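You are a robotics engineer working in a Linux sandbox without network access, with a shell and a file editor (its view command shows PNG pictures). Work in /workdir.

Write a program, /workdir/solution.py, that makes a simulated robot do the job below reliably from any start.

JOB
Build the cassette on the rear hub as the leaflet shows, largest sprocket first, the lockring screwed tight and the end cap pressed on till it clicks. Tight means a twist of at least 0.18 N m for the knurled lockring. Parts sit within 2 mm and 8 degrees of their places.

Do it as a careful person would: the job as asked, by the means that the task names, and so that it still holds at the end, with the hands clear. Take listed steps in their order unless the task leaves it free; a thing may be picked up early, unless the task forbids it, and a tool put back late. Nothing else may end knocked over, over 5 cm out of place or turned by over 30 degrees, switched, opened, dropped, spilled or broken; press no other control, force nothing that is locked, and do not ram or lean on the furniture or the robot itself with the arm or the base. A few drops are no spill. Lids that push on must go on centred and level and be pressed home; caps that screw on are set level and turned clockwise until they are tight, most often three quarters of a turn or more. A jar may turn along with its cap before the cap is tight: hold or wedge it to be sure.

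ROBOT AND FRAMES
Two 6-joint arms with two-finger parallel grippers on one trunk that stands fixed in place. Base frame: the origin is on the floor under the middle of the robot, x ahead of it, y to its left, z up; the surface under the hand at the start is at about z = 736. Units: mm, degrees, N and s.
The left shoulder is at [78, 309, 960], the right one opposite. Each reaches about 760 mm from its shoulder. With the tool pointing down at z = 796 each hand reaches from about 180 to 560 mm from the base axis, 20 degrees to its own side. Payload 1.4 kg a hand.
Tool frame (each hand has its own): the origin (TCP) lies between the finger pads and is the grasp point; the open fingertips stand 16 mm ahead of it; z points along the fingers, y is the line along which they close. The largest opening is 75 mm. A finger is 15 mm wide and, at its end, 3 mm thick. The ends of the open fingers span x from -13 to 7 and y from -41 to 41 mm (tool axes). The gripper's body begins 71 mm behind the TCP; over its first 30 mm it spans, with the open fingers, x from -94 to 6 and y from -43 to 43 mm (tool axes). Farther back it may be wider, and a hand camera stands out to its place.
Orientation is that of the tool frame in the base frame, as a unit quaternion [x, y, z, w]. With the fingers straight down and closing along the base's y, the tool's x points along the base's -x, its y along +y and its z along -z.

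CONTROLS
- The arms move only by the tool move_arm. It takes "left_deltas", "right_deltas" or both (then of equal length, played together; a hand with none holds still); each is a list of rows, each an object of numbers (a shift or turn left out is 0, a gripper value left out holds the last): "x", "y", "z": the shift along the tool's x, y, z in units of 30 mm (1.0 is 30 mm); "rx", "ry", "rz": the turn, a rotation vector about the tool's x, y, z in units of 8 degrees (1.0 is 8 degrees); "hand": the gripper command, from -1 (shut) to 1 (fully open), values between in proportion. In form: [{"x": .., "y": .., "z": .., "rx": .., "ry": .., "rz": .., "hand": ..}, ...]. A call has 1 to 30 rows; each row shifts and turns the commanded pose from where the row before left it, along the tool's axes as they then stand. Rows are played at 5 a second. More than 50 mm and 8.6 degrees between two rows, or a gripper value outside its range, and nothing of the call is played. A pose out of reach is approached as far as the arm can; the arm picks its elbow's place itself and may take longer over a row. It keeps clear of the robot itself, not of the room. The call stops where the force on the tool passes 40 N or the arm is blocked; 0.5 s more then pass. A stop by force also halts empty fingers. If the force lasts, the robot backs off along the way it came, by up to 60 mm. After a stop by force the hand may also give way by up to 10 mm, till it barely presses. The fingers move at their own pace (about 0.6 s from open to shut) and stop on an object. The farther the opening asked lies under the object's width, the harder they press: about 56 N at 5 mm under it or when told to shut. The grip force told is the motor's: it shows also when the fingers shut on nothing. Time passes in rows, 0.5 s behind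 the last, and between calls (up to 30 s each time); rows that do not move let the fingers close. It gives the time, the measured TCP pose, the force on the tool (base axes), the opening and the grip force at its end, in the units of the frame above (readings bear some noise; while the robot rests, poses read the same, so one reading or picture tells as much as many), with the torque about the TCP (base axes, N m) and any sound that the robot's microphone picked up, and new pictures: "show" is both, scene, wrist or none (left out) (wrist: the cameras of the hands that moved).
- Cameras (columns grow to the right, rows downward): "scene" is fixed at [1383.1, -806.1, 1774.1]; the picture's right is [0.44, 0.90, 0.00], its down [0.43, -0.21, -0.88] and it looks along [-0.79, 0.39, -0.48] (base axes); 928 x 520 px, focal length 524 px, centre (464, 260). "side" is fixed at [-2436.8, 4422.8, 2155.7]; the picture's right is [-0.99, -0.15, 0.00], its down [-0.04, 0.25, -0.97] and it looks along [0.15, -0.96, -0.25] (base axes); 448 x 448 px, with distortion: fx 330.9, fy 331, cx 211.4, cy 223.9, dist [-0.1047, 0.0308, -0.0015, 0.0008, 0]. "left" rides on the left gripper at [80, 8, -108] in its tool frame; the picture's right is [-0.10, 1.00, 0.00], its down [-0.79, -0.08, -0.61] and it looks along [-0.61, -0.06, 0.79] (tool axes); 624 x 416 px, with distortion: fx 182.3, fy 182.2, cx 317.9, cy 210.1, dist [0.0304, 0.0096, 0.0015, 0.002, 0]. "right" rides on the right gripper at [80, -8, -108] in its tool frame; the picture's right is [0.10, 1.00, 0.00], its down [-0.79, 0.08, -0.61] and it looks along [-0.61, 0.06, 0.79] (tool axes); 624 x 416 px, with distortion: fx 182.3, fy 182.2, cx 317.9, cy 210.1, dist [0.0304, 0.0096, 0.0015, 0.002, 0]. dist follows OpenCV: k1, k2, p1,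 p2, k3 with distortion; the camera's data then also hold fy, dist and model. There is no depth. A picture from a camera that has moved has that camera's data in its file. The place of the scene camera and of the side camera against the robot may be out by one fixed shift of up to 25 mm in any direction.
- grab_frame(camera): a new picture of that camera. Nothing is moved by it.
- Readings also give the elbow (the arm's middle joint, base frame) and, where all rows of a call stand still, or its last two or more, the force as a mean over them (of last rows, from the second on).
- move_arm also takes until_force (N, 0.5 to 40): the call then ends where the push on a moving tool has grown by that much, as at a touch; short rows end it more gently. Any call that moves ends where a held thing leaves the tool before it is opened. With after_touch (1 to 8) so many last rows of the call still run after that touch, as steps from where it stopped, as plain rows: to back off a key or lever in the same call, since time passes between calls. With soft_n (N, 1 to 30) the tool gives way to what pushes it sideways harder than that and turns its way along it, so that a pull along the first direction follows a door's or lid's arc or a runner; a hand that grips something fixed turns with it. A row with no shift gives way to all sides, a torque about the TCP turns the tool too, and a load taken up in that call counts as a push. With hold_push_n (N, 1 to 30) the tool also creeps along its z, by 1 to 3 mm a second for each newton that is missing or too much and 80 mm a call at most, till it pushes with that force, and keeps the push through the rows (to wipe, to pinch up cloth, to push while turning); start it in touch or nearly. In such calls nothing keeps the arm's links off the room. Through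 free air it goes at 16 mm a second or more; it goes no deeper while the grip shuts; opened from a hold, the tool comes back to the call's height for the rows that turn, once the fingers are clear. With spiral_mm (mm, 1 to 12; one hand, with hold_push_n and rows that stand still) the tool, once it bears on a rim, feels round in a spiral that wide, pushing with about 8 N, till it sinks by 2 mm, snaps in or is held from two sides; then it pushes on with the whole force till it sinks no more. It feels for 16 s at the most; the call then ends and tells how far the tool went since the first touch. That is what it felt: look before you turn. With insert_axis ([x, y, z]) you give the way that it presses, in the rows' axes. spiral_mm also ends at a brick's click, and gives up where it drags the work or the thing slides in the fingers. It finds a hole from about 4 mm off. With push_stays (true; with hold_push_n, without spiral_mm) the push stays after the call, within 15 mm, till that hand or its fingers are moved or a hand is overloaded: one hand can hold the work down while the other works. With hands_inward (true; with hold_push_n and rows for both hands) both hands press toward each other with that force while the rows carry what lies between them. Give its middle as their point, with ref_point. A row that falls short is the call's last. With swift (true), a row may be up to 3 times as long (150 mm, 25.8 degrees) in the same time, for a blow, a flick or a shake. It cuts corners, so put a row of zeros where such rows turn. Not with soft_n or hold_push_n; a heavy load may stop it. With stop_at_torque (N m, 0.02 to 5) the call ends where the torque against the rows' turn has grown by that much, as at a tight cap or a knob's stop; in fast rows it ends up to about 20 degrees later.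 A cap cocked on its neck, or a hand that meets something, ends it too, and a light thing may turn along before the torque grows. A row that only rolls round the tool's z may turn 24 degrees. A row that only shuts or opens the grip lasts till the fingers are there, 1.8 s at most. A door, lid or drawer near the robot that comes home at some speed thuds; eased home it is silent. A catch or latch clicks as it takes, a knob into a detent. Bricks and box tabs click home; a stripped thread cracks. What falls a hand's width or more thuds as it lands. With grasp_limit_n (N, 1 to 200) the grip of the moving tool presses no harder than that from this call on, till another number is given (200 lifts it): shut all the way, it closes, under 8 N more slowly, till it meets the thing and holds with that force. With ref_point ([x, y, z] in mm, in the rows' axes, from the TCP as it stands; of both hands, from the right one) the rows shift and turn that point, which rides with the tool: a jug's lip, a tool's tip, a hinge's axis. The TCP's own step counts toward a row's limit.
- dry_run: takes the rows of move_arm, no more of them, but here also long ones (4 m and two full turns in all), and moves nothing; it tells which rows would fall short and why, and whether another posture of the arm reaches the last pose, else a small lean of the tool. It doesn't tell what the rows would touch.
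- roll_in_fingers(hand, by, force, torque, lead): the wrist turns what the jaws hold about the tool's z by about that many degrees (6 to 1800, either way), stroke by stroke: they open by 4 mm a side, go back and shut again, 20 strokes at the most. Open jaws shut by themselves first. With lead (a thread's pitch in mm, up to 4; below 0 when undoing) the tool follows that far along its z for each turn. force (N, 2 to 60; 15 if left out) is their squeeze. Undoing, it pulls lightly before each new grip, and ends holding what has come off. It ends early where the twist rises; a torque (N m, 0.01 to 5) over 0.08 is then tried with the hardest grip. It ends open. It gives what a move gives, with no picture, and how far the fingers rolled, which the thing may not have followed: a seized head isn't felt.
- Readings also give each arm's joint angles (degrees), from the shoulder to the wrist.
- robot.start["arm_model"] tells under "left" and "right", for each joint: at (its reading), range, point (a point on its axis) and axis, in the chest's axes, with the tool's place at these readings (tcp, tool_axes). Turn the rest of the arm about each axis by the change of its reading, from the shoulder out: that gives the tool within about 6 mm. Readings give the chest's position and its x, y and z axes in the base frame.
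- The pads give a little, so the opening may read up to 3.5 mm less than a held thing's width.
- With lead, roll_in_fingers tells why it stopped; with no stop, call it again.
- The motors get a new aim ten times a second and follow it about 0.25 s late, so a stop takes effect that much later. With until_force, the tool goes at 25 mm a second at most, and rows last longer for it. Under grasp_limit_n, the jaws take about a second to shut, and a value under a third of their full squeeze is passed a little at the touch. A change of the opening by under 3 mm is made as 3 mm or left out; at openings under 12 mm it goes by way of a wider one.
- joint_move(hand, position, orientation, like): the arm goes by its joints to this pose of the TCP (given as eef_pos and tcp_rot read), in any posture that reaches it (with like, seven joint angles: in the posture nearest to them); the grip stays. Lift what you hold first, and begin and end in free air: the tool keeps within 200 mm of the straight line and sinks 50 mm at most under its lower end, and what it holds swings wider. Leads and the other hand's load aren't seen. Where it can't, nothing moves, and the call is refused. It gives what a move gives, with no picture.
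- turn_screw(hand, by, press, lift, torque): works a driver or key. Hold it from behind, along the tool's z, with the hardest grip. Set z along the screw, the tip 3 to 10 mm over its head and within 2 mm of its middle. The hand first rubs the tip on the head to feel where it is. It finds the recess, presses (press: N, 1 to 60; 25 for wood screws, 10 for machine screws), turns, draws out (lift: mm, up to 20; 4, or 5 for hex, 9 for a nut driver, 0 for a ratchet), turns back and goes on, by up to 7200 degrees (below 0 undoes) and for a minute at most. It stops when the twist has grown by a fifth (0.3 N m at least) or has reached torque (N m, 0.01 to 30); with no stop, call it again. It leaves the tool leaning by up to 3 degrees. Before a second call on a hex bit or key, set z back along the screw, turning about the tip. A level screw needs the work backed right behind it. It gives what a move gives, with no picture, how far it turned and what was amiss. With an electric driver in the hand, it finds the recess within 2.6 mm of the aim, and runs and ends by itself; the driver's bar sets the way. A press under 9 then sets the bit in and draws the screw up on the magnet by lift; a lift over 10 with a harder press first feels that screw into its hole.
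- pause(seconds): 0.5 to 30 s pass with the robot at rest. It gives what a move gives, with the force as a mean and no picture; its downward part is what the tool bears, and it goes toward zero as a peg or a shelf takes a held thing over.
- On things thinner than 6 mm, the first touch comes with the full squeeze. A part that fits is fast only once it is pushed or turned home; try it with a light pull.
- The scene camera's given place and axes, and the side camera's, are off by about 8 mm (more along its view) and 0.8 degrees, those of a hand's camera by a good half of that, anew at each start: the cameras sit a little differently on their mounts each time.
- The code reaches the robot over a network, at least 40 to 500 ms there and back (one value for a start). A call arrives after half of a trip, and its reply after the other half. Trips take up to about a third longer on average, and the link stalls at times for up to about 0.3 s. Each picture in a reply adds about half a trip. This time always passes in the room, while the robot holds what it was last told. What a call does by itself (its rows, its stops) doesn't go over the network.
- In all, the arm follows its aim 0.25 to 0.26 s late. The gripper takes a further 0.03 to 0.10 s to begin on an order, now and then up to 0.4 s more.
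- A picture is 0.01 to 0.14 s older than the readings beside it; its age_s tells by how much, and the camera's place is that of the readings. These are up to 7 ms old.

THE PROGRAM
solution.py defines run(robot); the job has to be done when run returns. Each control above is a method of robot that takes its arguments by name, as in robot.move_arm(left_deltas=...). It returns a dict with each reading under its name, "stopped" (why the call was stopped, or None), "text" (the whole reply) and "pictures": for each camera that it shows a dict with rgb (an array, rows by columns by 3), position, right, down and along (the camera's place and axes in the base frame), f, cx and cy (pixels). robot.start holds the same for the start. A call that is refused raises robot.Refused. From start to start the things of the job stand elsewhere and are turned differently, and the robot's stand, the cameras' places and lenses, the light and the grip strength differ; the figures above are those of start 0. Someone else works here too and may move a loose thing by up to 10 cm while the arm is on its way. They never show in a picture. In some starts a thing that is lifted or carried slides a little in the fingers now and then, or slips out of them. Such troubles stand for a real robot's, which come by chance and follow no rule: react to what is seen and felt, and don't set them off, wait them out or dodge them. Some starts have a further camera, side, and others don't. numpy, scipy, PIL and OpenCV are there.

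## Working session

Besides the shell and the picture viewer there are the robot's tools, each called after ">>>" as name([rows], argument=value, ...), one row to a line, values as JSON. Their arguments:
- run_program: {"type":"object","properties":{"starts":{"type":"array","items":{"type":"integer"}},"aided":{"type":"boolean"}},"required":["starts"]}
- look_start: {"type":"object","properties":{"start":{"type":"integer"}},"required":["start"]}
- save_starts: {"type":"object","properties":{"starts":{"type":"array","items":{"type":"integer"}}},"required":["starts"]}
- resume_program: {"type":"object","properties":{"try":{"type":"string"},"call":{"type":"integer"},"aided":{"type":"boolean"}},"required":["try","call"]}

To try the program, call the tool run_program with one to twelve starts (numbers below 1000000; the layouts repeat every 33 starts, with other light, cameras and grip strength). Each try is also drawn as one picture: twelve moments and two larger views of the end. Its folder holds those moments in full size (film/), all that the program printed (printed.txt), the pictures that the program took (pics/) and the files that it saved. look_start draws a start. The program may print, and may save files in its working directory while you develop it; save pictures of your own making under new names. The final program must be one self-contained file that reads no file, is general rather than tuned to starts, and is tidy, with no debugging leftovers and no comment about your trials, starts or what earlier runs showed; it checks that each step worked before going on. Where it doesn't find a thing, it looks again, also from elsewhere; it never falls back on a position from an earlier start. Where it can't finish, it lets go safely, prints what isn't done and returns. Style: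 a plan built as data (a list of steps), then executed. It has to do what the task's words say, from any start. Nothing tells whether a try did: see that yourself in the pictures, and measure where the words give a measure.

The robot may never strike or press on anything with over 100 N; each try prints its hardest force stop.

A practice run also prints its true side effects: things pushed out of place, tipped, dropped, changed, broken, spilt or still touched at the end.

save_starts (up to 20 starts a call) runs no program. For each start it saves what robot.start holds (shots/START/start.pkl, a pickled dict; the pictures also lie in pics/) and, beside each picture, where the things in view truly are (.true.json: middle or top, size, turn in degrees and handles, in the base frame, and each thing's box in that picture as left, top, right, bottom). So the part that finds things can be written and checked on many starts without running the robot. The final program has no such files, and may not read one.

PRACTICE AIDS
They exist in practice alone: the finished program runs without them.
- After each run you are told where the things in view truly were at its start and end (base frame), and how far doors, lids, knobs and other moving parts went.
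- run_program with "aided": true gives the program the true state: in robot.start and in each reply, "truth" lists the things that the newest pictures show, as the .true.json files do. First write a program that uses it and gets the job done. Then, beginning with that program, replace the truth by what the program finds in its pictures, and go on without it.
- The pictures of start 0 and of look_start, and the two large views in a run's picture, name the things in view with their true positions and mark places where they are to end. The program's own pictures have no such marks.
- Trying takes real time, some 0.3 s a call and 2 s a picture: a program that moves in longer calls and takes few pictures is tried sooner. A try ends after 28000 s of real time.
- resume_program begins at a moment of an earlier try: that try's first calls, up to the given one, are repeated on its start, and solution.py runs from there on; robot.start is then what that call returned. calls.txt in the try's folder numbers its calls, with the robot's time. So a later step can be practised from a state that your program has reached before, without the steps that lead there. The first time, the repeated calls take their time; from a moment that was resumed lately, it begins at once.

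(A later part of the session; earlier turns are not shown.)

View /workdir/v/a.png

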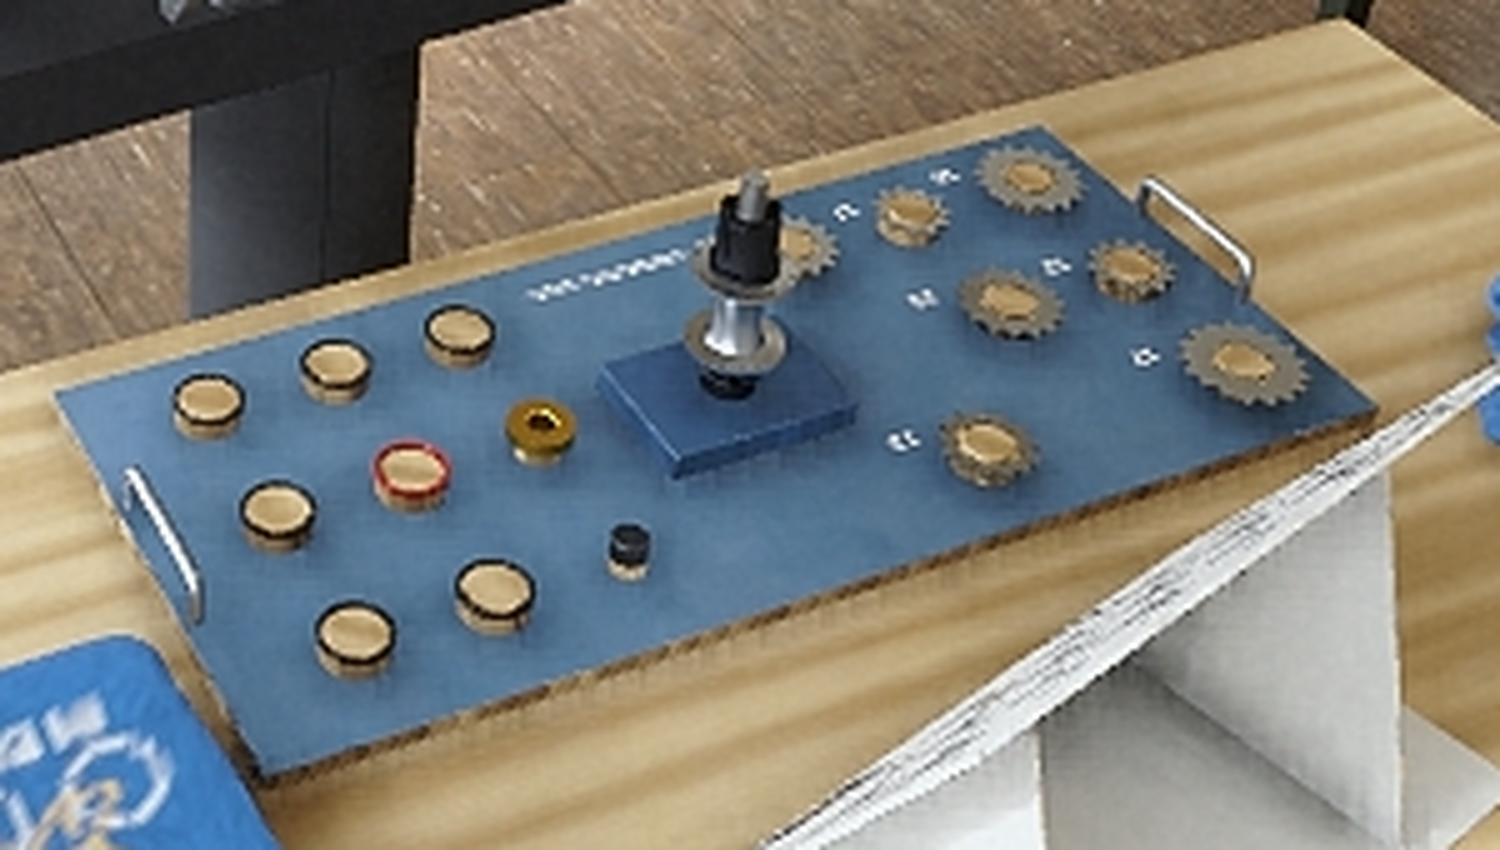

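View /workdir/v/b.png

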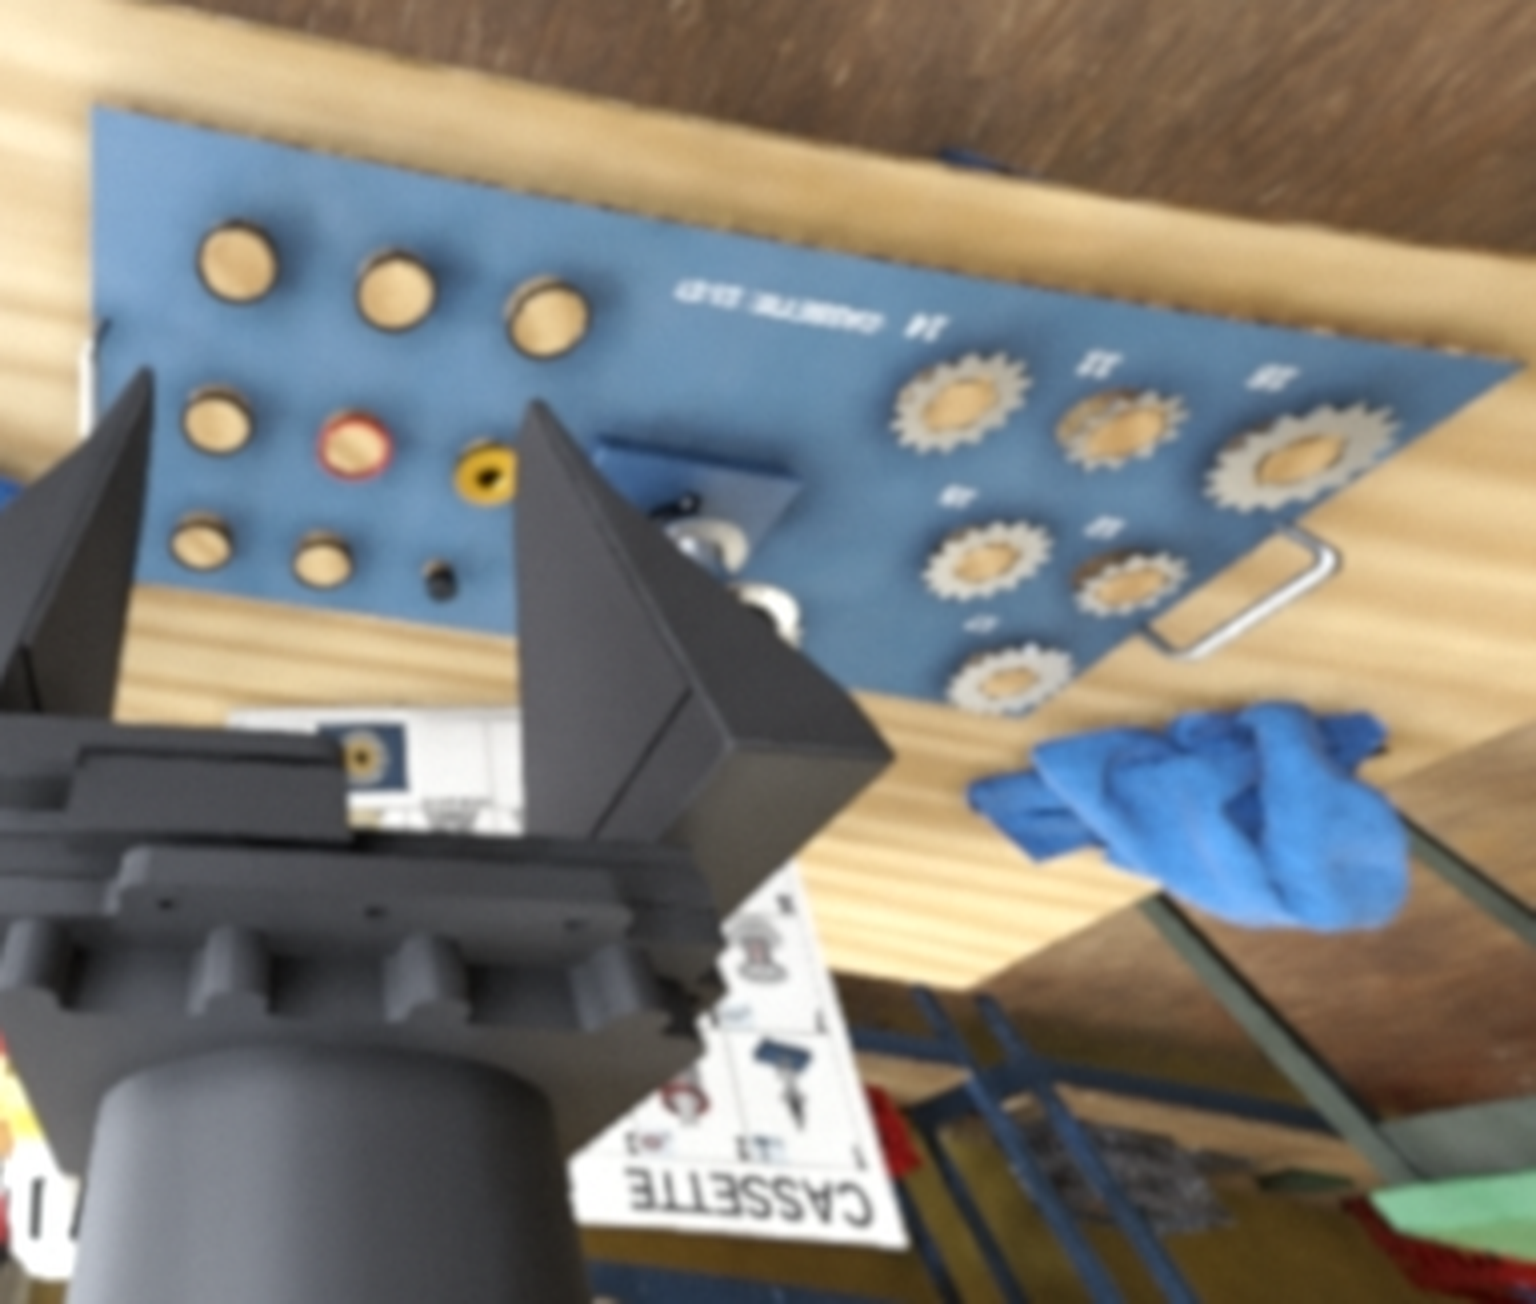

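View /workdir/v/c.png

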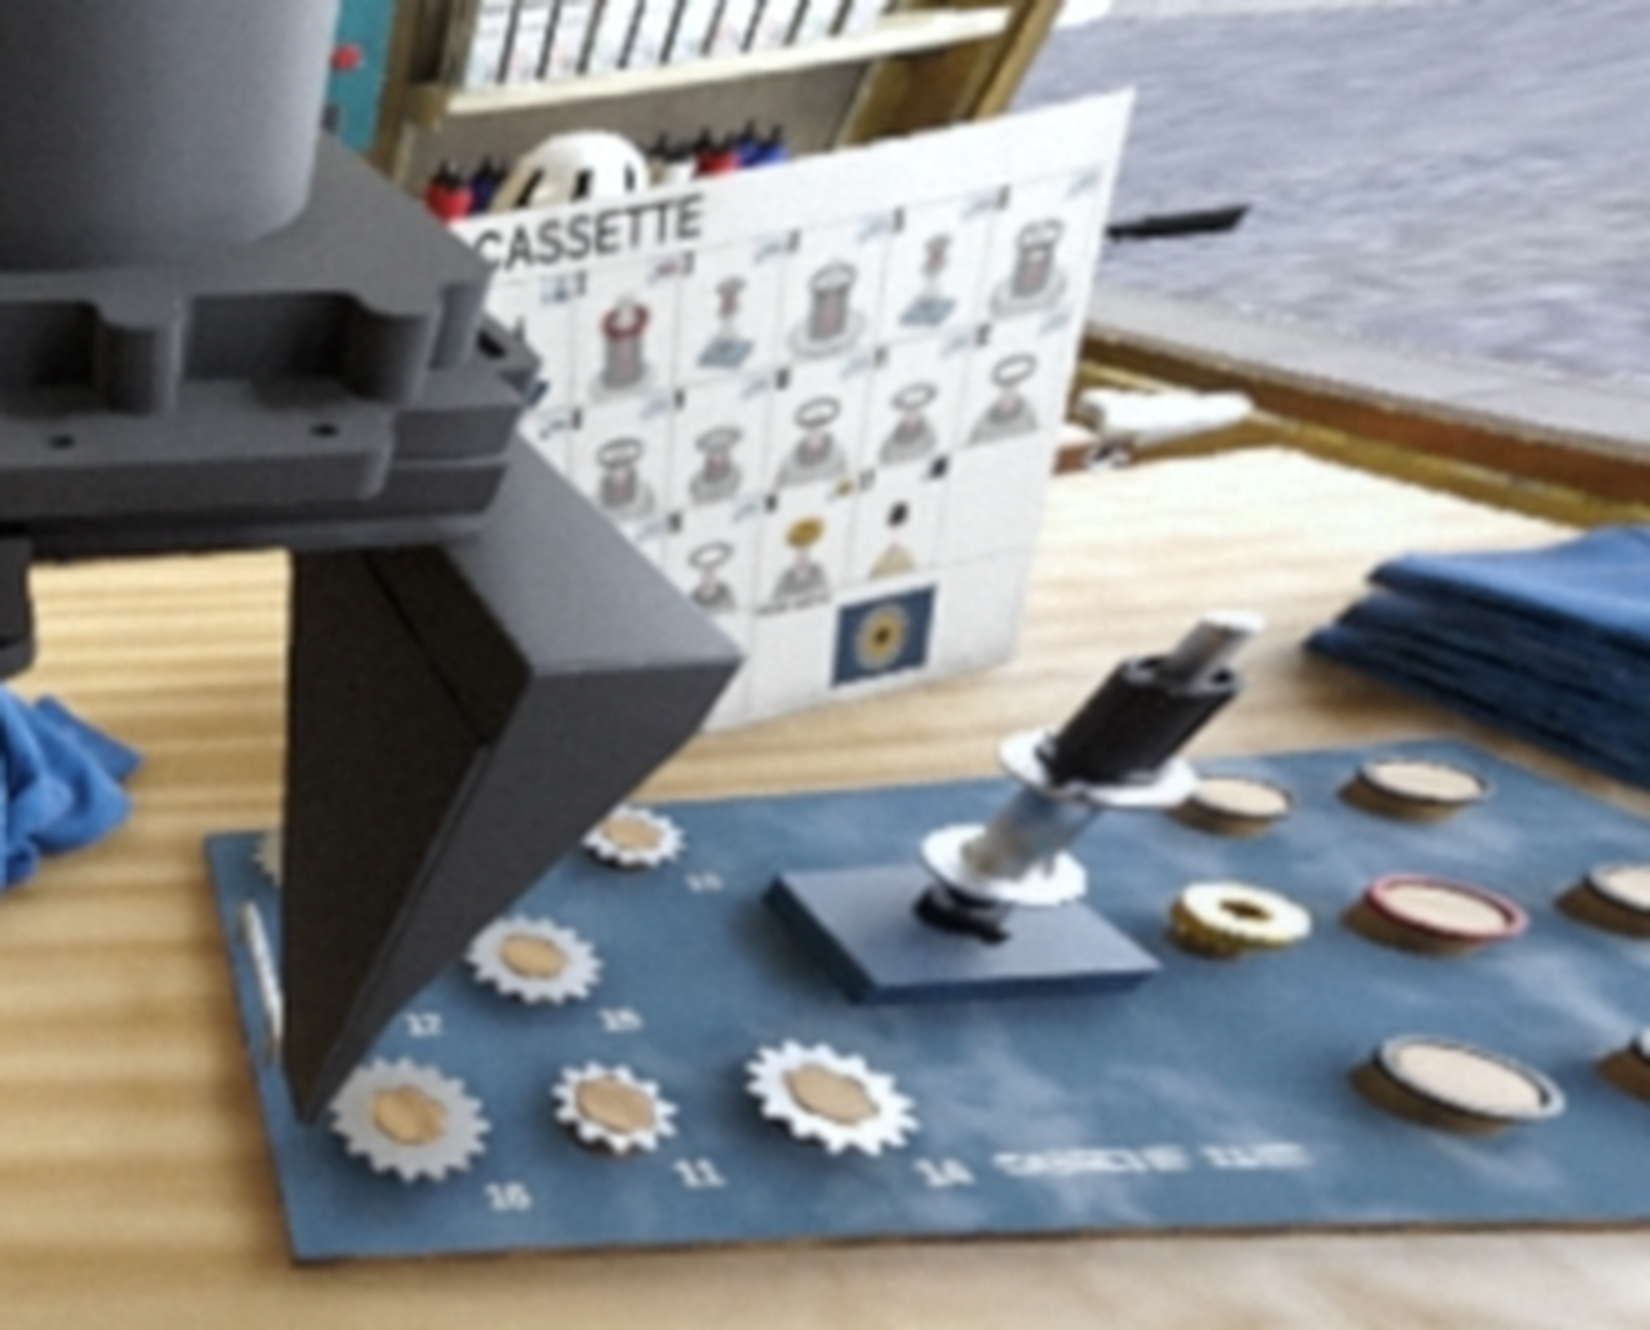

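```bash
cd /workdir && python3 - <<'E'
import json,pickle,glob,numpy as np
names={}
for s in range(33):
    allT={}
    for c in ['scene','left','right','side']:
        J=json.load(open(f'/workdir/shots/{s}/pics/000_{c}.true.json'))
        for k in J:
            if k not in('things','time_s'): print(s,c,k,J[k])
        for t in J['things']:
            allT[(t['name'],tuple(t.get('centre',t.get('top',[0]))))]=t
    for (n,c),t in allT.items():
        if n not in names: names[n]=t; print(s,t)
    g=lambda n:[t for t in allT.values() if t['name'].startswith(n)]
    th=g('thick')[0]; 
    a=np.array(g('axle')[0]['centre'])-np.array(g('knurl')[0]['centre'])
    b=np.array(g('twelve')[0]['centre'])-np.array(th['centre'])
    yaw=np.degrees(np.arctan2(b[1],b[0])-np.arctan2(485,6))
    print(s,'yaw %.1f'%yaw, th['foot_top_z'],' '.join(f"{n}:{(g(n)[0]['yaw']-yaw+180)%360-180:.0f}" for n in ['seven','sixt','fift','fourt','thirt','twel','elev','knurl','axle','thick']), [(t['centre'],t['yaw'],round(t['yaw']-yaw)) for t in g('freeh')])
E
```

```text
0 {'name': 'thick spacer', 'centre': [479.0, -200.0, 762.0], 'size': [41.0, 41.0, 4.0], 'yaw': -94.0, 'tilt': 0, 'foot_top_z': [760.0, 764.0]}
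0 {'name': 'seventeen tooth sprocket', 'centre': [614.0, 277.0, 761.0], 'size': [72.0, 72.0, 2.0], 'yaw': -63.0, 'tilt': 0, 'foot_top_z': [760.0, 761.0]}
0 {'name': 'thin spacer', 'centre': [389.0, -114.0, 761.0], 'size': [41.0, 41.0, 3.0], 'yaw': -94.0, 'tilt': 0, 'foot_top_z': [760.0, 763.0]}
0 {'name': 'sixteen tooth sprocket', 'centre': [422.0, 290.0, 761.0], 'size': [68.0, 68.0, 2.0], 'yaw': -86.0, 'tilt': 0, 'foot_top_z': [760.0, 761.0]}
0 {'name': 'fifteen tooth sprocket', 'centre': [512.0, 193.0, 761.0], 'size': [64.0, 64.0, 2.0], 'yaw': -109.0, 'tilt': 0, 'foot_top_z': [760.0, 761.0]}
0 {'name': 'fourteen tooth sprocket', 'centre': [410.0, 110.0, 761.0], 'size': [60.0, 60.0, 2.0], 'yaw': -132.0, 'tilt': 0, 'foot_top_z': [760.0, 761.0]}
0 {'name': 'thirteen tooth sprocket', 'centre': [601.0, 97.0, 761.0], 'size': [56.0, 56.0, 2.0], 'yaw': -155.0, 'tilt': 0, 'foot_top_z': [760.0, 761.0]}
0 {'name': 'twelve tooth sprocket', 'centre': [518.0, 283.0, 761.0], 'size': [52.0, 52.0, 2.0], 'yaw': -178.0, 'tilt': 0, 'foot_top_z': [760.0, 761.0]}
0 {'name': 'eleven tooth sprocket', 'centre': [416.0, 200.0, 761.0], 'size': [48.0, 48.0, 2.0], 'yaw': 159.0, 'tilt': 0, 'foot_top_z': [760.0, 761.0]}
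0 {'name': 'knurled lockring', 'centre': [484.0, -121.0, 762.0], 'size': [39.0, 39.0, 13.0], 'yaw': -4.0, 'tilt': 0, 'foot_top_z': [756.0, 769.0]}
0 {'name': 'axle end cap', 'centre': [579.0, -127.0, 762.0], 'size': [21.0, 21.0, 14.0], 'yaw': -4.0, 'tilt': 0, 'foot_top_z': [756.0, 769.0]}
0 yaw -3.9 [760.0, 764.0] seven:-59 sixt:-82 fift:-105 fourt:-128 thirt:-151 twel:-174 elev:163 knurl:-0 axle:-0 thick:-90 []
1 yaw -5.6 [772.0, 777.0] seven:-59 sixt:-82 fift:-105 fourt:-128 thirt:-151 twel:-174 elev:163 knurl:-0 axle:-0 thick:-90 []
2 yaw 6.7 [755.0, 760.0] seven:-59 sixt:-82 fift:-105 fourt:-128 thirt:-151 twel:-174 elev:163 knurl:0 axle:0 thick:-90 []
3 yaw 6.5 [760.0, 765.0] seven:-59 sixt:-82 fift:-105 fourt:-128 thirt:-151 twel:-174 elev:163 knurl:0 axle:0 thick:-90 []
4 yaw -6.0 [764.0, 768.0] seven:-59 sixt:-82 fift:-105 fourt:-128 thirt:-151 twel:-174 elev:163 knurl:0 axle:0 thick:-90 []
5 yaw 3.8 [767.0, 772.0] seven:-59 sixt:-82 fift:-105 fourt:-128 thirt:-151 twel:-174 elev:163 knurl:0 axle:0 thick:-90 []
6 yaw 5.9 [759.0, 763.0] seven:-59 sixt:-82 fift:-105 fourt:-128 thirt:-151 twel:-174 elev:163 knurl:0 axle:0 thick:-90 []
7 yaw 2.6 [768.0, 773.0] seven:-59 sixt:-82 fift:-105 fourt:-128 thirt:-151 twel:-174 elev:163 knurl:0 axle:0 thick:-90 []
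8 yaw -2.1 [760.0, 765.0] seven:-59 sixt:-82 fift:-105 fourt:-128 thirt:-151 twel:-174 elev:163 knurl:0 axle:0 thick:-90 []
9 yaw 5.8 [765.0, 770.0] seven:-59 sixt:-82 fift:-105 fourt:-128 thirt:-151 twel:-174 elev:163 knurl:0 axle:0 thick:-90 []
10 yaw -3.0 [761.0, 765.0] seven:-59 sixt:-82 fift:-105 fourt:-128 thirt:-151 twel:-174 elev:163 knurl:-0 axle:-0 thick:-90 []
11 yaw -2.6 [766.0, 771.0] seven:-59 sixt:-82 fift:-105 fourt:-128 thirt:-151 twel:-174 elev:163 knurl:-0 axle:-0 thick:-90 []
12 yaw 5.2 [765.0, 770.0] seven:-59 sixt:-82 fift:-105 fourt:-128 thirt:-151 twel:-174 elev:163 knurl:-0 axle:-0 thick:-90 []
13 yaw -5.0 [765.0, 769.0] seven:-59 sixt:-82 fift:-105 fourt:-128 thirt:-151 twel:-174 elev:163 knurl:-0 axle:-0 thick:-90 []
14 yaw -5.6 [759.0, 764.0] seven:-59 sixt:-82 fift:-105 fourt:-128 thirt:-151 twel:-174 elev:163 knurl:-0 axle:-0 thick:-90 []
15 {'name': 'freehub stand', 'centre': [496.0, 127.0, 840.0], 'size': [120.0, 84.0, 163.0], 'yaw': -84.0, 'tilt': 0, 'foot_top_z': [759.0, 921.0], 'box': [118, 228, 128, 243]}
15 yaw 5.9 [771.0, 775.0] seven:-59 sixt:-82 fift:-105 fourt:-128 thirt:-151 twel:-174 elev:163 knurl:0 axle:0 thick:-90 [([496.0, 127.0, 840.0], -84.0, -90)]
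16 yaw 6.9 [762.0, 766.0] seven:-59 sixt:-82 fift:-105 fourt:-128 thirt:-151 twel:-174 elev:163 knurl:0 axle:0 thick:-90 []
17 yaw -1.5 [767.0, 772.0] seven:-59 sixt:-82 fift:-105 fourt:-128 thirt:-151 twel:-174 elev:163 knurl:-0 axle:-0 thick:-90 []
18 yaw -5.9 [774.0, 778.0] seven:-59 sixt:-82 fift:-105 fourt:-128 thirt:-151 twel:-174 elev:163 knurl:-0 axle:-0 thick:-90 []
19 yaw 2.7 [766.0, 770.0] seven:-59 sixt:-82 fift:-105 fourt:-128 thirt:-151 twel:-174 elev:163 knurl:0 axle:0 thick:-90 []
20 yaw 4.4 [763.0, 768.0] seven:-59 sixt:-82 fift:-105 fourt:-128 thirt:-151 twel:-174 elev:163 knurl:-0 axle:-0 thick:-90 []
21 yaw -5.8 [760.0, 765.0] seven:-59 sixt:-82 fift:-105 fourt:-128 thirt:-151 twel:-174 elev:163 knurl:-0 axle:-0 thick:-90 []
22 yaw 5.8 [767.0, 772.0] seven:-59 sixt:-82 fift:-105 fourt:-128 thirt:-151 twel:-174 elev:163 knurl:0 axle:0 thick:-90 []
23 yaw 3.8 [765.0, 770.0] seven:-59 sixt:-82 fift:-105 fourt:-128 thirt:-151 twel:-174 elev:163 knurl:0 axle:0 thick:-90 []
24 yaw -4.7 [773.0, 778.0] seven:-59 sixt:-82 fift:-105 fourt:-128 thirt:-151 twel:-174 elev:163 knurl:-0 axle:-0 thick:-90 []
25 yaw -2.6 [757.0, 761.0] seven:-59 sixt:-82 fift:-105 fourt:-128 thirt:-151 twel:-174 elev:163 knurl:-0 axle:-0 thick:-90 []
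26 yaw 4.6 [756.0, 761.0] seven:-59 sixt:-82 fift:-105 fourt:-128 thirt:-151 twel:-174 elev:163 knurl:0 axle:0 thick:-90 []
27 yaw 2.8 [769.0, 774.0] seven:-59 sixt:-82 fift:-105 fourt:-128 thirt:-151 twel:-174 elev:163 knurl:0 axle:0 thick:-90 []
28 yaw -4.3 [771.0, 776.0] seven:-59 sixt:-82 fift:-105 fourt:-128 thirt:-151 twel:-174 elev:163 knurl:0 axle:0 thick:-90 []
29 yaw -3.2 [755.0, 759.0] seven:-59 sixt:-82 fift:-105 fourt:-128 thirt:-151 twel:-174 elev:163 knurl:0 axle:0 thick:-90 []
30 yaw -3.1 [774.0, 778.0] seven:-59 sixt:-82 fift:-105 fourt:-128 thirt:-151 twel:-174 elev:163 knurl:0 axle:0 thick:-90 []
31 yaw -3.9 [772.0, 776.0] seven:-59 sixt:-82 fift:-105 fourt:-128 thirt:-151 twel:-174 elev:163 knurl:-0 axle:-0 thick:-90 []
32 yaw 0.0 [769.0, 774.0] seven:-59 sixt:-82 fift:-105 fourt:-128 thirt:-151 twel:-174 elev:163 knurl:0 axle:0 thick:-90 []
```

>>> look_start(start=5)

```text
time: 0.0
left_eef_pos: [307.6, 129.5, 1006.0]
left_tcp_rot: [0.004, 1.0, -0.004, 0.001]
left_ft_force: [0.1, -0.6, 0.0]
left_moment: [0.0, -0.03, 0.04]
left_finger_gap: 75.0
left_grip_force: 0.0
left_joint angles: [30.2, 14.5, 0.0, 82.2, 82.9, 89.6, 29.8]
left_elbow: [134.9, 257.0, 1215.9]
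right_eef_pos: [270.2, -445.3, 1003.9]
right_tcp_rot: [0.003, 1.0, -0.004, -0.001]
right_ft_force: [0.2, 0.4, 0.9]
right_moment: [0.0, -0.02, 0.0]
right_finger_gap: 75.0
right_grip_force: 0.1
right_joint angles: [-29.5, 4.6, 0.0, 94.4, 80.9, 90.4, -29.2]
right_elbow: [96.0, -320.0, 1223.0]
chest position: [-0.2, -0.0, 959.9]
chest axes: [[1.0, -0.0004, 0.0], [0.0004, 1.0, 0.0], [0.0, 0.0, 1.0]]
head pan, tilt: [7.2, 62.2]
pictures: runs/003_start5/pics/000_scene.png, runs/003_start5/pics/000_right.png, runs/003_start5/pics/000_left.png, runs/003_start5/pics/000_side.png
```

View /workdir/shots/5/pics/000_scene.png

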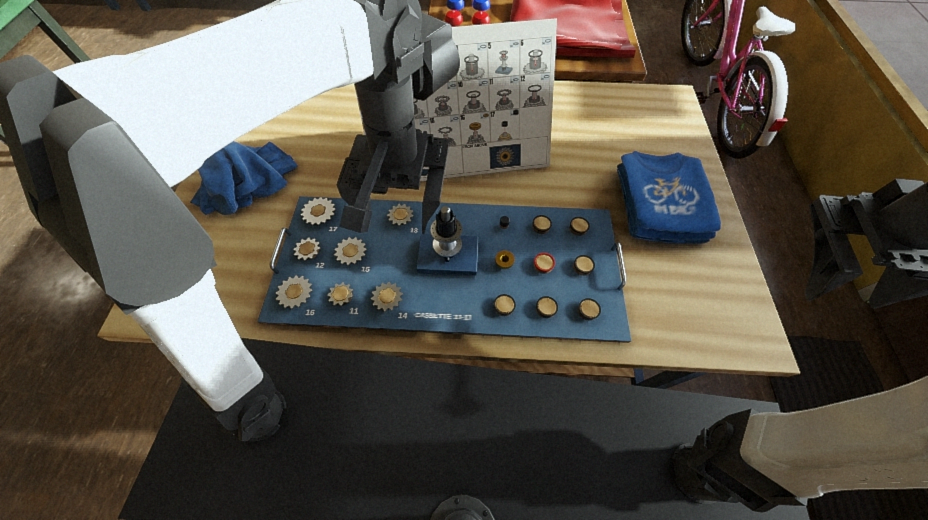

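```bash
cd /workdir && python3 - <<'E'
from PIL import Image
for name,rng in (('m1',range(0,16)),('m2',range(16,32))):
    W=Image.new('RGB',(4*468,4*312))
    for i,s in enumerate(rng):
        W.paste(Image.open(f'shots/{s}/pics/000_left.png').rotate(180).resize((468,312),Image.LANCZOS),((i%4)*468,(i//4)*312))
    W.save(f'v/{name}.png')
E
```

```text
(no output)
```

View /workdir/v/m1.png

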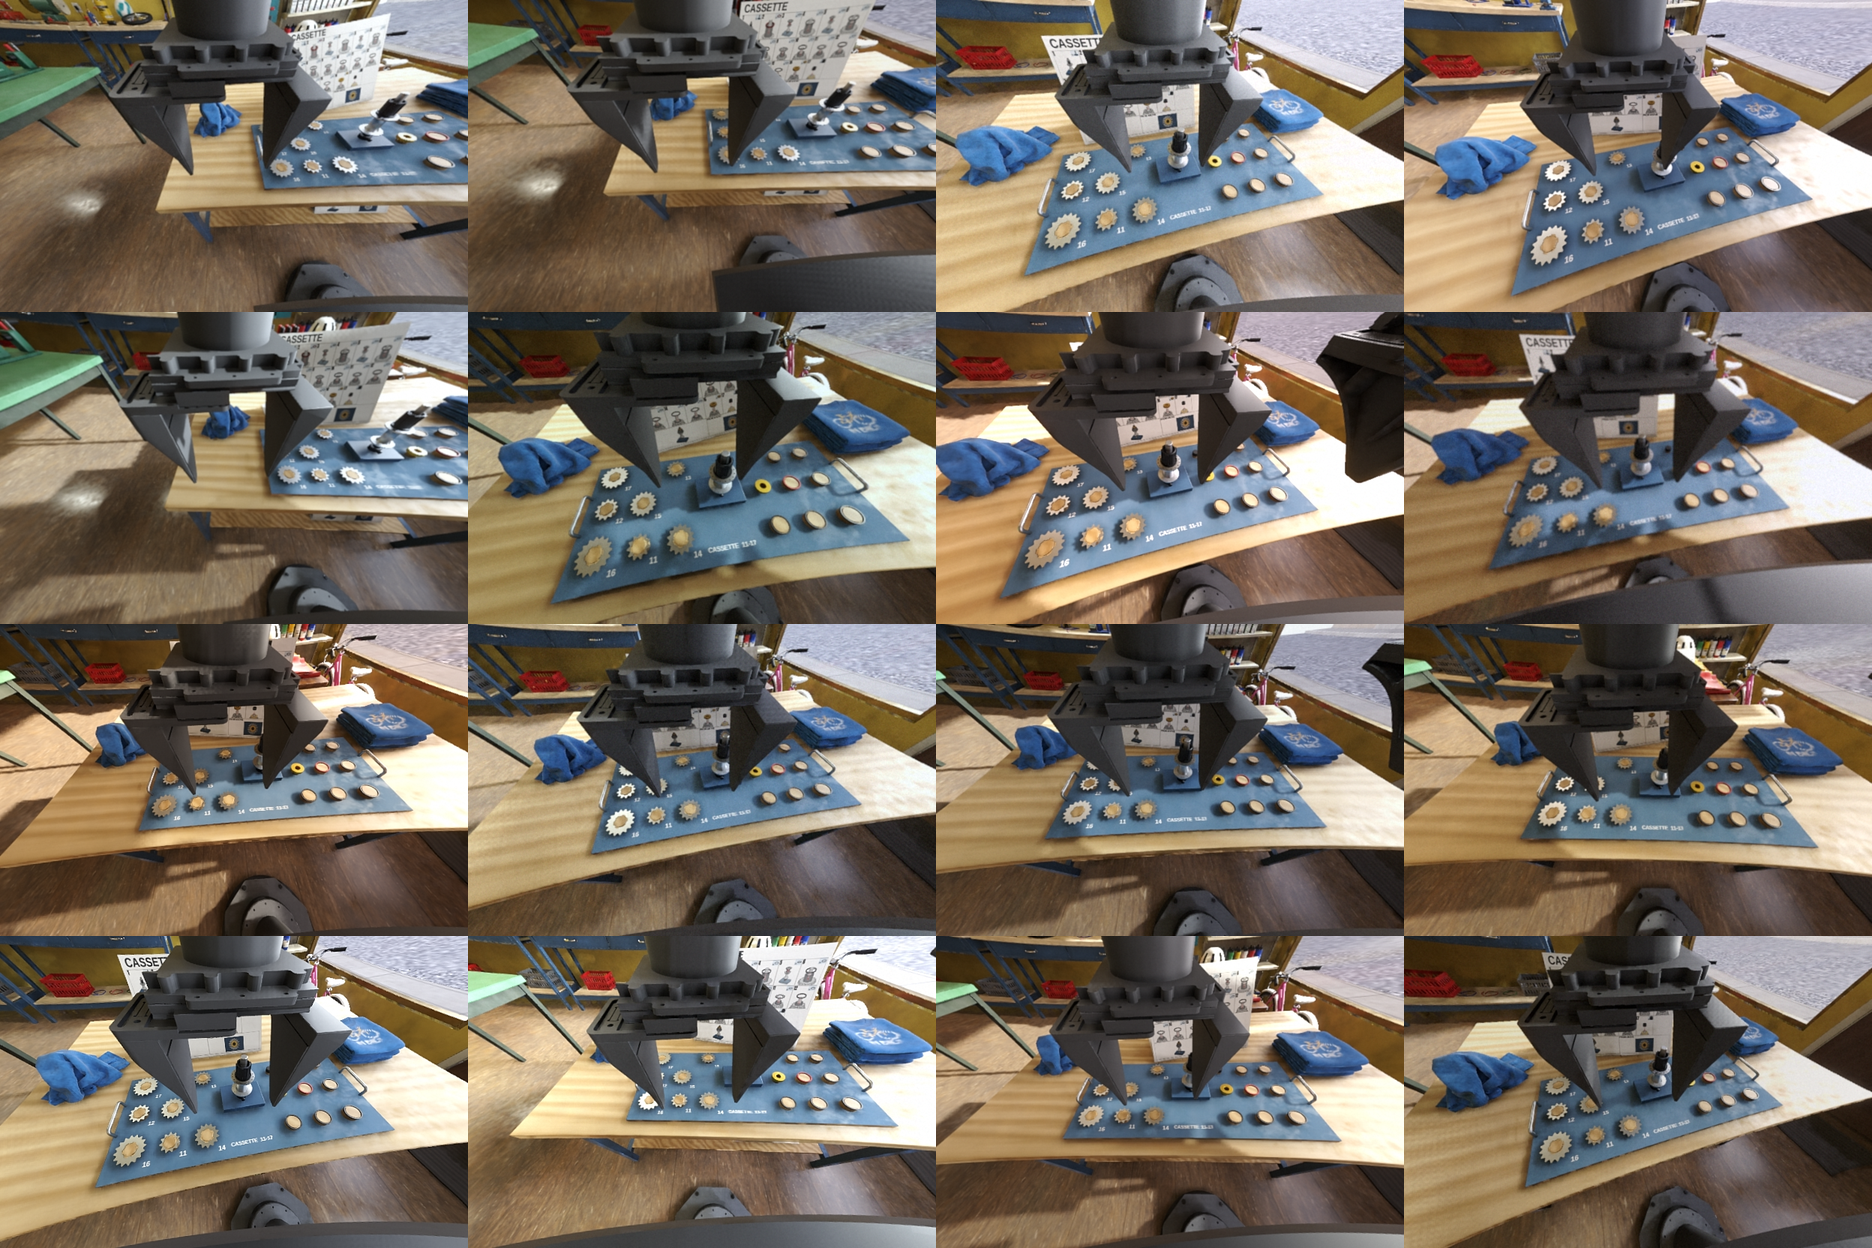

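```bash
mkdir -p /workdir/dev && cd /workdir && cat > dev/kin0.py <<'E'
import pickle, numpy as np
from scipy.spatial.transform import Rotation as Rot
np.set_printoptions(precision=2,suppress=True,linewidth=200)
# bring the arm model to zero readings
for s in (0,5,7):
  d=pickle.load(open(f'/workdir/shots/{s}/start.pkl','rb'))
  for h in ('left','right'):
    m=d['arm_model'][h]
    P=np.array(m['point']);A=np.array(m['axis']);q=np.array(m['at']);t=np.array(m['tcp']);R=np.array(m['tool_axes']).T
    q0=np.array([0,0,0,90,90,90,0])
    for i in range(7):
        if i==2: continue
        r=Rot.from_rotvec(A[i]*np.radians(q0[i]-q[i])).as_matrix()
        for j in range(i+1,7):
            P[j]=P[i]+r@(P[j]-P[i]);A[j]=r@A[j]
        t=P[i]+r@(t-P[i]);R=r@R
    print(s,h,P.round(1).tolist(),A.round(3).tolist(),t,R.round(3).tolist())
    c=d['pictures'][h]; Rt=Rot.from_quat(d[h+'_tcp_rot']).as_matrix()
    print('   cam',Rt.T@(c['position']-d[h+'_eef_pos']),(Rt.T@np.array([c['right'],c['down'],c['along']]).T).T.round(4).tolist(),c['f'],c['fy'],c['cx'],c['cy'],c['dist'].tolist())
for s in range(33):
  d=pickle.load(open(f'/workdir/shots/{s}/start.pkl','rb'))
  o=[]
  for h in ('left','right'):
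    c=d['pictures'][h]; Rt=Rot.from_quat(d[h+'_tcp_rot']).as_matrix()
    o+=[(Rt.T@(c['position']-d[h+'_eef_pos'])).round(1),(Rt.T@c['along']).round(3).tolist(),c['f'],c['cx'],c['cy']]
  if s<8: print(s,*o)
E
python3 dev/kin0.py
```

```text
0 left [[60.0, 300.0, -40.9], [80.0, 299.9, 0.0], [80.0, 299.9, 0.0], [80.0, 300.0, 264.0], [325.0, 300.0, 324.0], [364.5, 300.0, 250.0], [325.0, 300.1, 214.7]] [[0.0, 0.0, -1.0], [-0.0, 1.0, 0.0], [0.0, 0.0, 0.0], [-0.0, 1.0, -0.0], [-0.0, 1.0, 0.0], [1.0, 0.0, 0.0], [-0.0, 0.0, 1.0]] [280.99 299.96  83.69] [[-1.0, -0.0, 0.0], [-0.0, 1.0, -0.0], [-0.0, -0.0, -1.0]]
   cam [  80.94    7.92 -107.53] [[-0.0967, 0.9953, -0.001], [-0.7866, -0.0771, -0.6127], [-0.6099, -0.0583, 0.7904]] 182.3 182.2 317.9 210.1 [0.0304, 0.0096, 0.0015, 0.002, 0.0]
0 right [[60.0, -300.0, -40.9], [80.0, -300.0, 0.0], [80.0, -300.0, 0.0], [80.0, -300.0, 264.0], [325.1, -300.0, 324.0], [364.5, -300.0, 250.0], [325.0, -300.0, 214.7]] [[0.0, 0.0, 1.0], [0.0, 1.0, 0.0], [0.0, 0.0, 0.0], [0.0, 1.0, 0.0], [0.0, 1.0, 0.0], [-1.0, 0.0, 0.0], [-0.0, -0.0, -1.0]] [ 280.96 -299.98   83.73] [[-1.0, 0.0, -0.0], [0.0, 1.0, -0.0], [0.0, -0.0, -1.0]]
   cam [  79.62   -8.93 -108.62] [[0.098, 0.9951, -0.0009], [-0.7867, 0.0769, -0.6125], [-0.6094, 0.0607, 0.7905]] 182.3 182.2 317.9 210.1 [0.0304, 0.0096, 0.0015, 0.002, 0.0]
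5 left [[60.0, 300.0, -40.9], [80.0, 300.0, 0.0], [80.0, 300.0, 0.0], [79.9, 300.0, 264.0], [325.0, 299.9, 324.0], [364.5, 300.0, 250.0], [325.0, 299.9, 214.7]] [[0.0, 0.0, -1.0], [0.0, 1.0, 0.0], [0.0, 0.0, 0.0], [0.0, 1.0, -0.0], [0.0, 1.0, 0.0], [1.0, -0.0, 0.0], [-0.0, -0.0, 1.0]] [281.04 299.98  83.73] [[-1.0, -0.0, 0.0], [-0.0, 1.0, 0.0], [-0.0, 0.0, -1.0]]
   cam [  80.66    7.99 -107.53] [[-0.0951, 0.9955, 0.0002], [-0.7876, -0.0751, -0.6115], [-0.6086, -0.0584, 0.7912]] 182.3 182.2 317.9 210.1 [0.0304, 0.0096, 0.0015, 0.002, 0.0]
5 right [[60.0, -300.0, -40.9], [80.0, -300.0, -0.0], [80.0, -300.0, -0.0], [80.0, -300.0, 264.0], [325.0, -300.0, 324.1], [364.5, -300.0, 250.0], [325.0, -300.0, 214.8]] [[0.0, 0.0, 1.0], [-0.0, 1.0, 0.0], [0.0, 0.0, 0.0], [-0.0, 1.0, -0.0], [-0.0, 1.0, 0.0], [-1.0, -0.0, -0.0], [0.0, 0.0, -1.0]] [ 281.02 -300.03   83.7 ] [[-1.0, -0.0, 0.0], [-0.0, 1.0, 0.0], [-0.0, 0.0, -1.0]]
   cam [  79.67   -8.64 -108.08] [[0.0992, 0.995, -0.001], [-0.7866, 0.0777, -0.6126], [-0.6094, 0.0615, 0.7904]] 182.3 182.2 317.9 210.1 [0.0304, 0.0096, 0.0015, 0.002, 0.0]
7 left [[60.0, 300.0, -40.9], [80.0, 300.0, 0.0], [80.0, 300.0, 0.0], [80.0, 299.9, 264.0], [325.1, 300.0, 324.0], [364.5, 300.0, 250.0], [325.0, 300.0, 214.7]] [[0.0, 0.0, -1.0], [-0.0, 1.0, 0.0], [0.0, 0.0, 0.0], [-0.0, 1.0, -0.0], [-0.0, 1.0, -0.0], [1.0, 0.0, -0.0], [0.0, -0.0, 1.0]] [281.01 300.06  83.65] [[-1.0, -0.0, -0.0], [-0.0, 1.0, 0.0], [0.0, 0.0, -1.0]]
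   cam [  80.85    8.02 -107.31] [[-0.0961, 0.9953, 0.0], [-0.7861, -0.076, -0.6134], [-0.6106, -0.0591, 0.7898]] 182.3 182.2 317.9 210.1 [0.0304, 0.0096, 0.0015, 0.002, 0.0]
7 right [[60.0, -300.0, -40.9], [80.0, -300.0, 0.0], [80.0, -300.0, 0.0], [80.0, -300.0, 264.0], [325.0, -300.0, 324.0], [364.5, -300.0, 250.0], [325.0, -300.0, 214.7]] [[0.0, 0.0, 1.0], [0.0, 1.0, 0.0], [0.0, 0.0, 0.0], [0.0, 1.0, 0.0], [0.0, 1.0, 0.0], [-1.0, 0.0, 0.0], [-0.0, -0.0, -1.0]] [ 280.98 -299.96   83.74] [[-1.0, 0.0, -0.0], [0.0, 1.0, -0.0], [-0.0, -0.0, -1.0]]
   cam [  79.67   -8.54 -107.98] [[0.0995, 0.995, 0.002], [-0.786, 0.0798, -0.613], [-0.6102, 0.0594, 0.7901]] 182.3 182.2 317.9 210.1 [0.0304, 0.0096, 0.0015, 0.002, 0.0]
0 [  80.9    7.9 -107.5] [-0.61, -0.058, 0.79] 182.3 317.9 210.1 [  79.6   -8.9 -108.6] [-0.609, 0.061, 0.791] 182.3 317.9 210.1
1 [  80.8    8.  -107.5] [-0.609, -0.06, 0.791] 182.3 317.9 210.1 [  79.8   -8.5 -108.4] [-0.61, 0.058, 0.79] 182.3 317.9 210.1
2 [  80.7    8.4 -107.6] [-0.608, -0.058, 0.792] 182.3 317.9 210.1 [  79.7   -8.6 -108.1] [-0.608, 0.06, 0.791] 182.3 317.9 210.1
3 [  81.1    8.2 -107.5] [-0.608, -0.06, 0.791] 182.3 317.9 210.1 [  79.7   -8.8 -108.2] [-0.61, 0.062, 0.79] 182.3 317.9 210.1
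4 [  81.1    8.  -107.6] [-0.61, -0.061, 0.79] 182.3 317.9 210.1 [  79.9   -8.5 -108.2] [-0.609, 0.059, 0.791] 182.3 317.9 210.1
5 [  80.7    8.  -107.5] [-0.609, -0.058, 0.791] 182.3 317.9 210.1 [  79.7   -8.6 -108.1] [-0.609, 0.061, 0.79] 182.3 317.9 210.1
6 [  81.     8.1 -107.6] [-0.609, -0.057, 0.791] 182.3 317.9 210.1 [  79.8   -8.3 -108.1] [-0.609, 0.059, 0.791] 182.3 317.9 210.1
7 [  80.8    8.  -107.3] [-0.611, -0.059, 0.79] 182.3 317.9 210.1 [  79.7   -8.5 -108. ] [-0.61, 0.059, 0.79] 182.3 317.9 210.1
```

```bash
cd /workdir && cat > dev/base0.py <<'E'
import numpy as np, pickle, os, time, cv2
from scipy.spatial.transform import Rotation as Rot
np.set_printoptions(precision=2,suppress=True,linewidth=200)
def rv(v): return Rot.from_rotvec(np.radians(np.asarray(v,float))).as_matrix()
def vec(R): return np.degrees(Rot.from_matrix(R).as_rotvec())
DOWN=np.diag([-1.,1.,-1.])
def ori(yaw,tilt,roll=0): return rv([0,0,yaw])@rv([0,-tilt,0])@DOWN@rv([0,0,roll])
SH={'left':np.array([60.,300.,960.]),'right':np.array([60.,-300.,960.])}
def az(h,p): d=np.asarray(p)-SH[h]; return np.degrees(np.arctan2(d[1],d[0]))
CAM={'left':np.array([80.8,8,-107.5]),'right':np.array([79.7,-8.5,-108.1])}
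LOG=[]
class A:
    def __init__(s,robot):
        s.r=robot; s.last=robot.start; s.cmd={h:s.meas(h) for h in SH}
    def meas(s,h): return np.array(s.last[h+'_eef_pos'],float),Rot.from_quat(s.last[h+'_tcp_rot']).as_matrix()
    def rows(s,h,p,R,step=30,ang=6,n=None):
        p0,R0=s.cmd[h]; p=np.asarray(p,float); w=vec(R0.T@R)
        n=n or int(max(1,np.ceil(np.linalg.norm(p-p0)/step),np.ceil(np.linalg.norm(w)/ang)))
        out=[]
        for i in range(n):
            Ri=R0@rv(w*i/n); d=Ri.T@(p-p0)/n/30; t=w/n/8
            out.append(dict(x=d[0],y=d[1],z=d[2],rx=t[0],ry=t[1],rz=t[2]))
        s.cmd[h]=(p,R)
        return [{k:float(v) for k,v in r.items()} for r in out]
    def go(s,h,p,R,hand=None,step=30,ang=6,n=None,**kw):
        rows=s.rows(h,p,R,step,ang,n)
        if hand is not None: rows[0]['hand']=hand
        for i in range(0,len(rows),30):
            s.last=s.r.move_arm(**{h+'_deltas':rows[i:i+30]},**kw)
        s.rep(h)
    def rep(s,h,tag=''):
        p,R=s.meas(h); L=s.last
        print(tag,h,'t',L['time'],'cmd',s.cmd[h][0],'err',p-s.cmd[h][0],vec(R@s.cmd[h][1].T),'F',L[h+'_ft_force'],L[h+'_moment'],'gap',L[h+'_finger_gap'],L[h+'_grip_force'],'q',L[h+'_joint angles'],L['stopped'])
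    def pic(s,c,tag=''):
        o=s.r.grab_frame(camera=c)
        LOG.append(dict(tag=tag,cam=c,pic=o['pictures'][c],read={k:v for k,v in s.last.items() if k not in('pictures','text')},truth=o.get('truth')))
        return o
def dump(): pickle.dump(LOG,open('log.pkl','wb'))
E
cat > dev/e1.py <<'E'
def run(robot):
    print(os.getcwd(), os.path.exists('/workdir/dev/base0.py'))
    a=A(robot)
    print(robot.start.keys())
    hub=np.array([402.1,83.2,755.5])
    h='left'
    a.go(h,[330,200,1040],ori(-20,20))
    print(a.last['text']); print(a.last.keys())
    for i in range(3): a.go(h,*a.cmd[h])
    o=a.pic(h,'over'); print(o.keys(), o['text'], o.get('truth'))
    # leaflet
    a.go(h,[560,190,930],ori(0,45)); a.pic(h,'leaf')
    a.go(h,[600,120,990],ori(-20,50)); a.pic(h,'leaf')
    a.go(h,[450,200,1040],ori(-20,20))
    y=az(h,hub)
    top=hub+[0,0,162.5]
    for tilt in (0,30):
        a.go(h,top+[0,0,50],ori(y,tilt)); a.pic(h,'hub')
    a.go(h,top+[0,0,50],ori(y,0))
    a.go(h,top+[0,0,-10],ori(y,0)); a.pic(h,'hub')
    f=rv([0,0,y])@np.array([1,0,0])
    a.go(h,top+[0,0,-25]+f*35,ori(y,5)); a.pic(h,'hub')
    a.go(h,top+[0,0,-25]+f*70,ori(y,12)); a.pic(h,'hub')
    a.go(h,top+[0,0,50]+f*70,ori(y,20))
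    for n,p in (('14',[295,187,768]),('16',[283,366,768]),('15',[385,283,768])):
        p=np.array(p,float); y=az(h,p); f=rv([0,0,y])@np.array([1,0,0])
        a.go(h,p+[0,0,200],ori(y,0))
        a.go(h,p+[0,0,45]+f*40,ori(y,0)); a.pic(h,n)
        a.go(h,p+[0,0,45]+f*125,ori(y,35)); a.pic(h,n)
        a.go(h,p+[0,0,100]+f*40,ori(y,0))
    a.pic('scene')
    dump()
E
cat dev/base0.py dev/e1.py > solution.py
```

```text
(no output)
```

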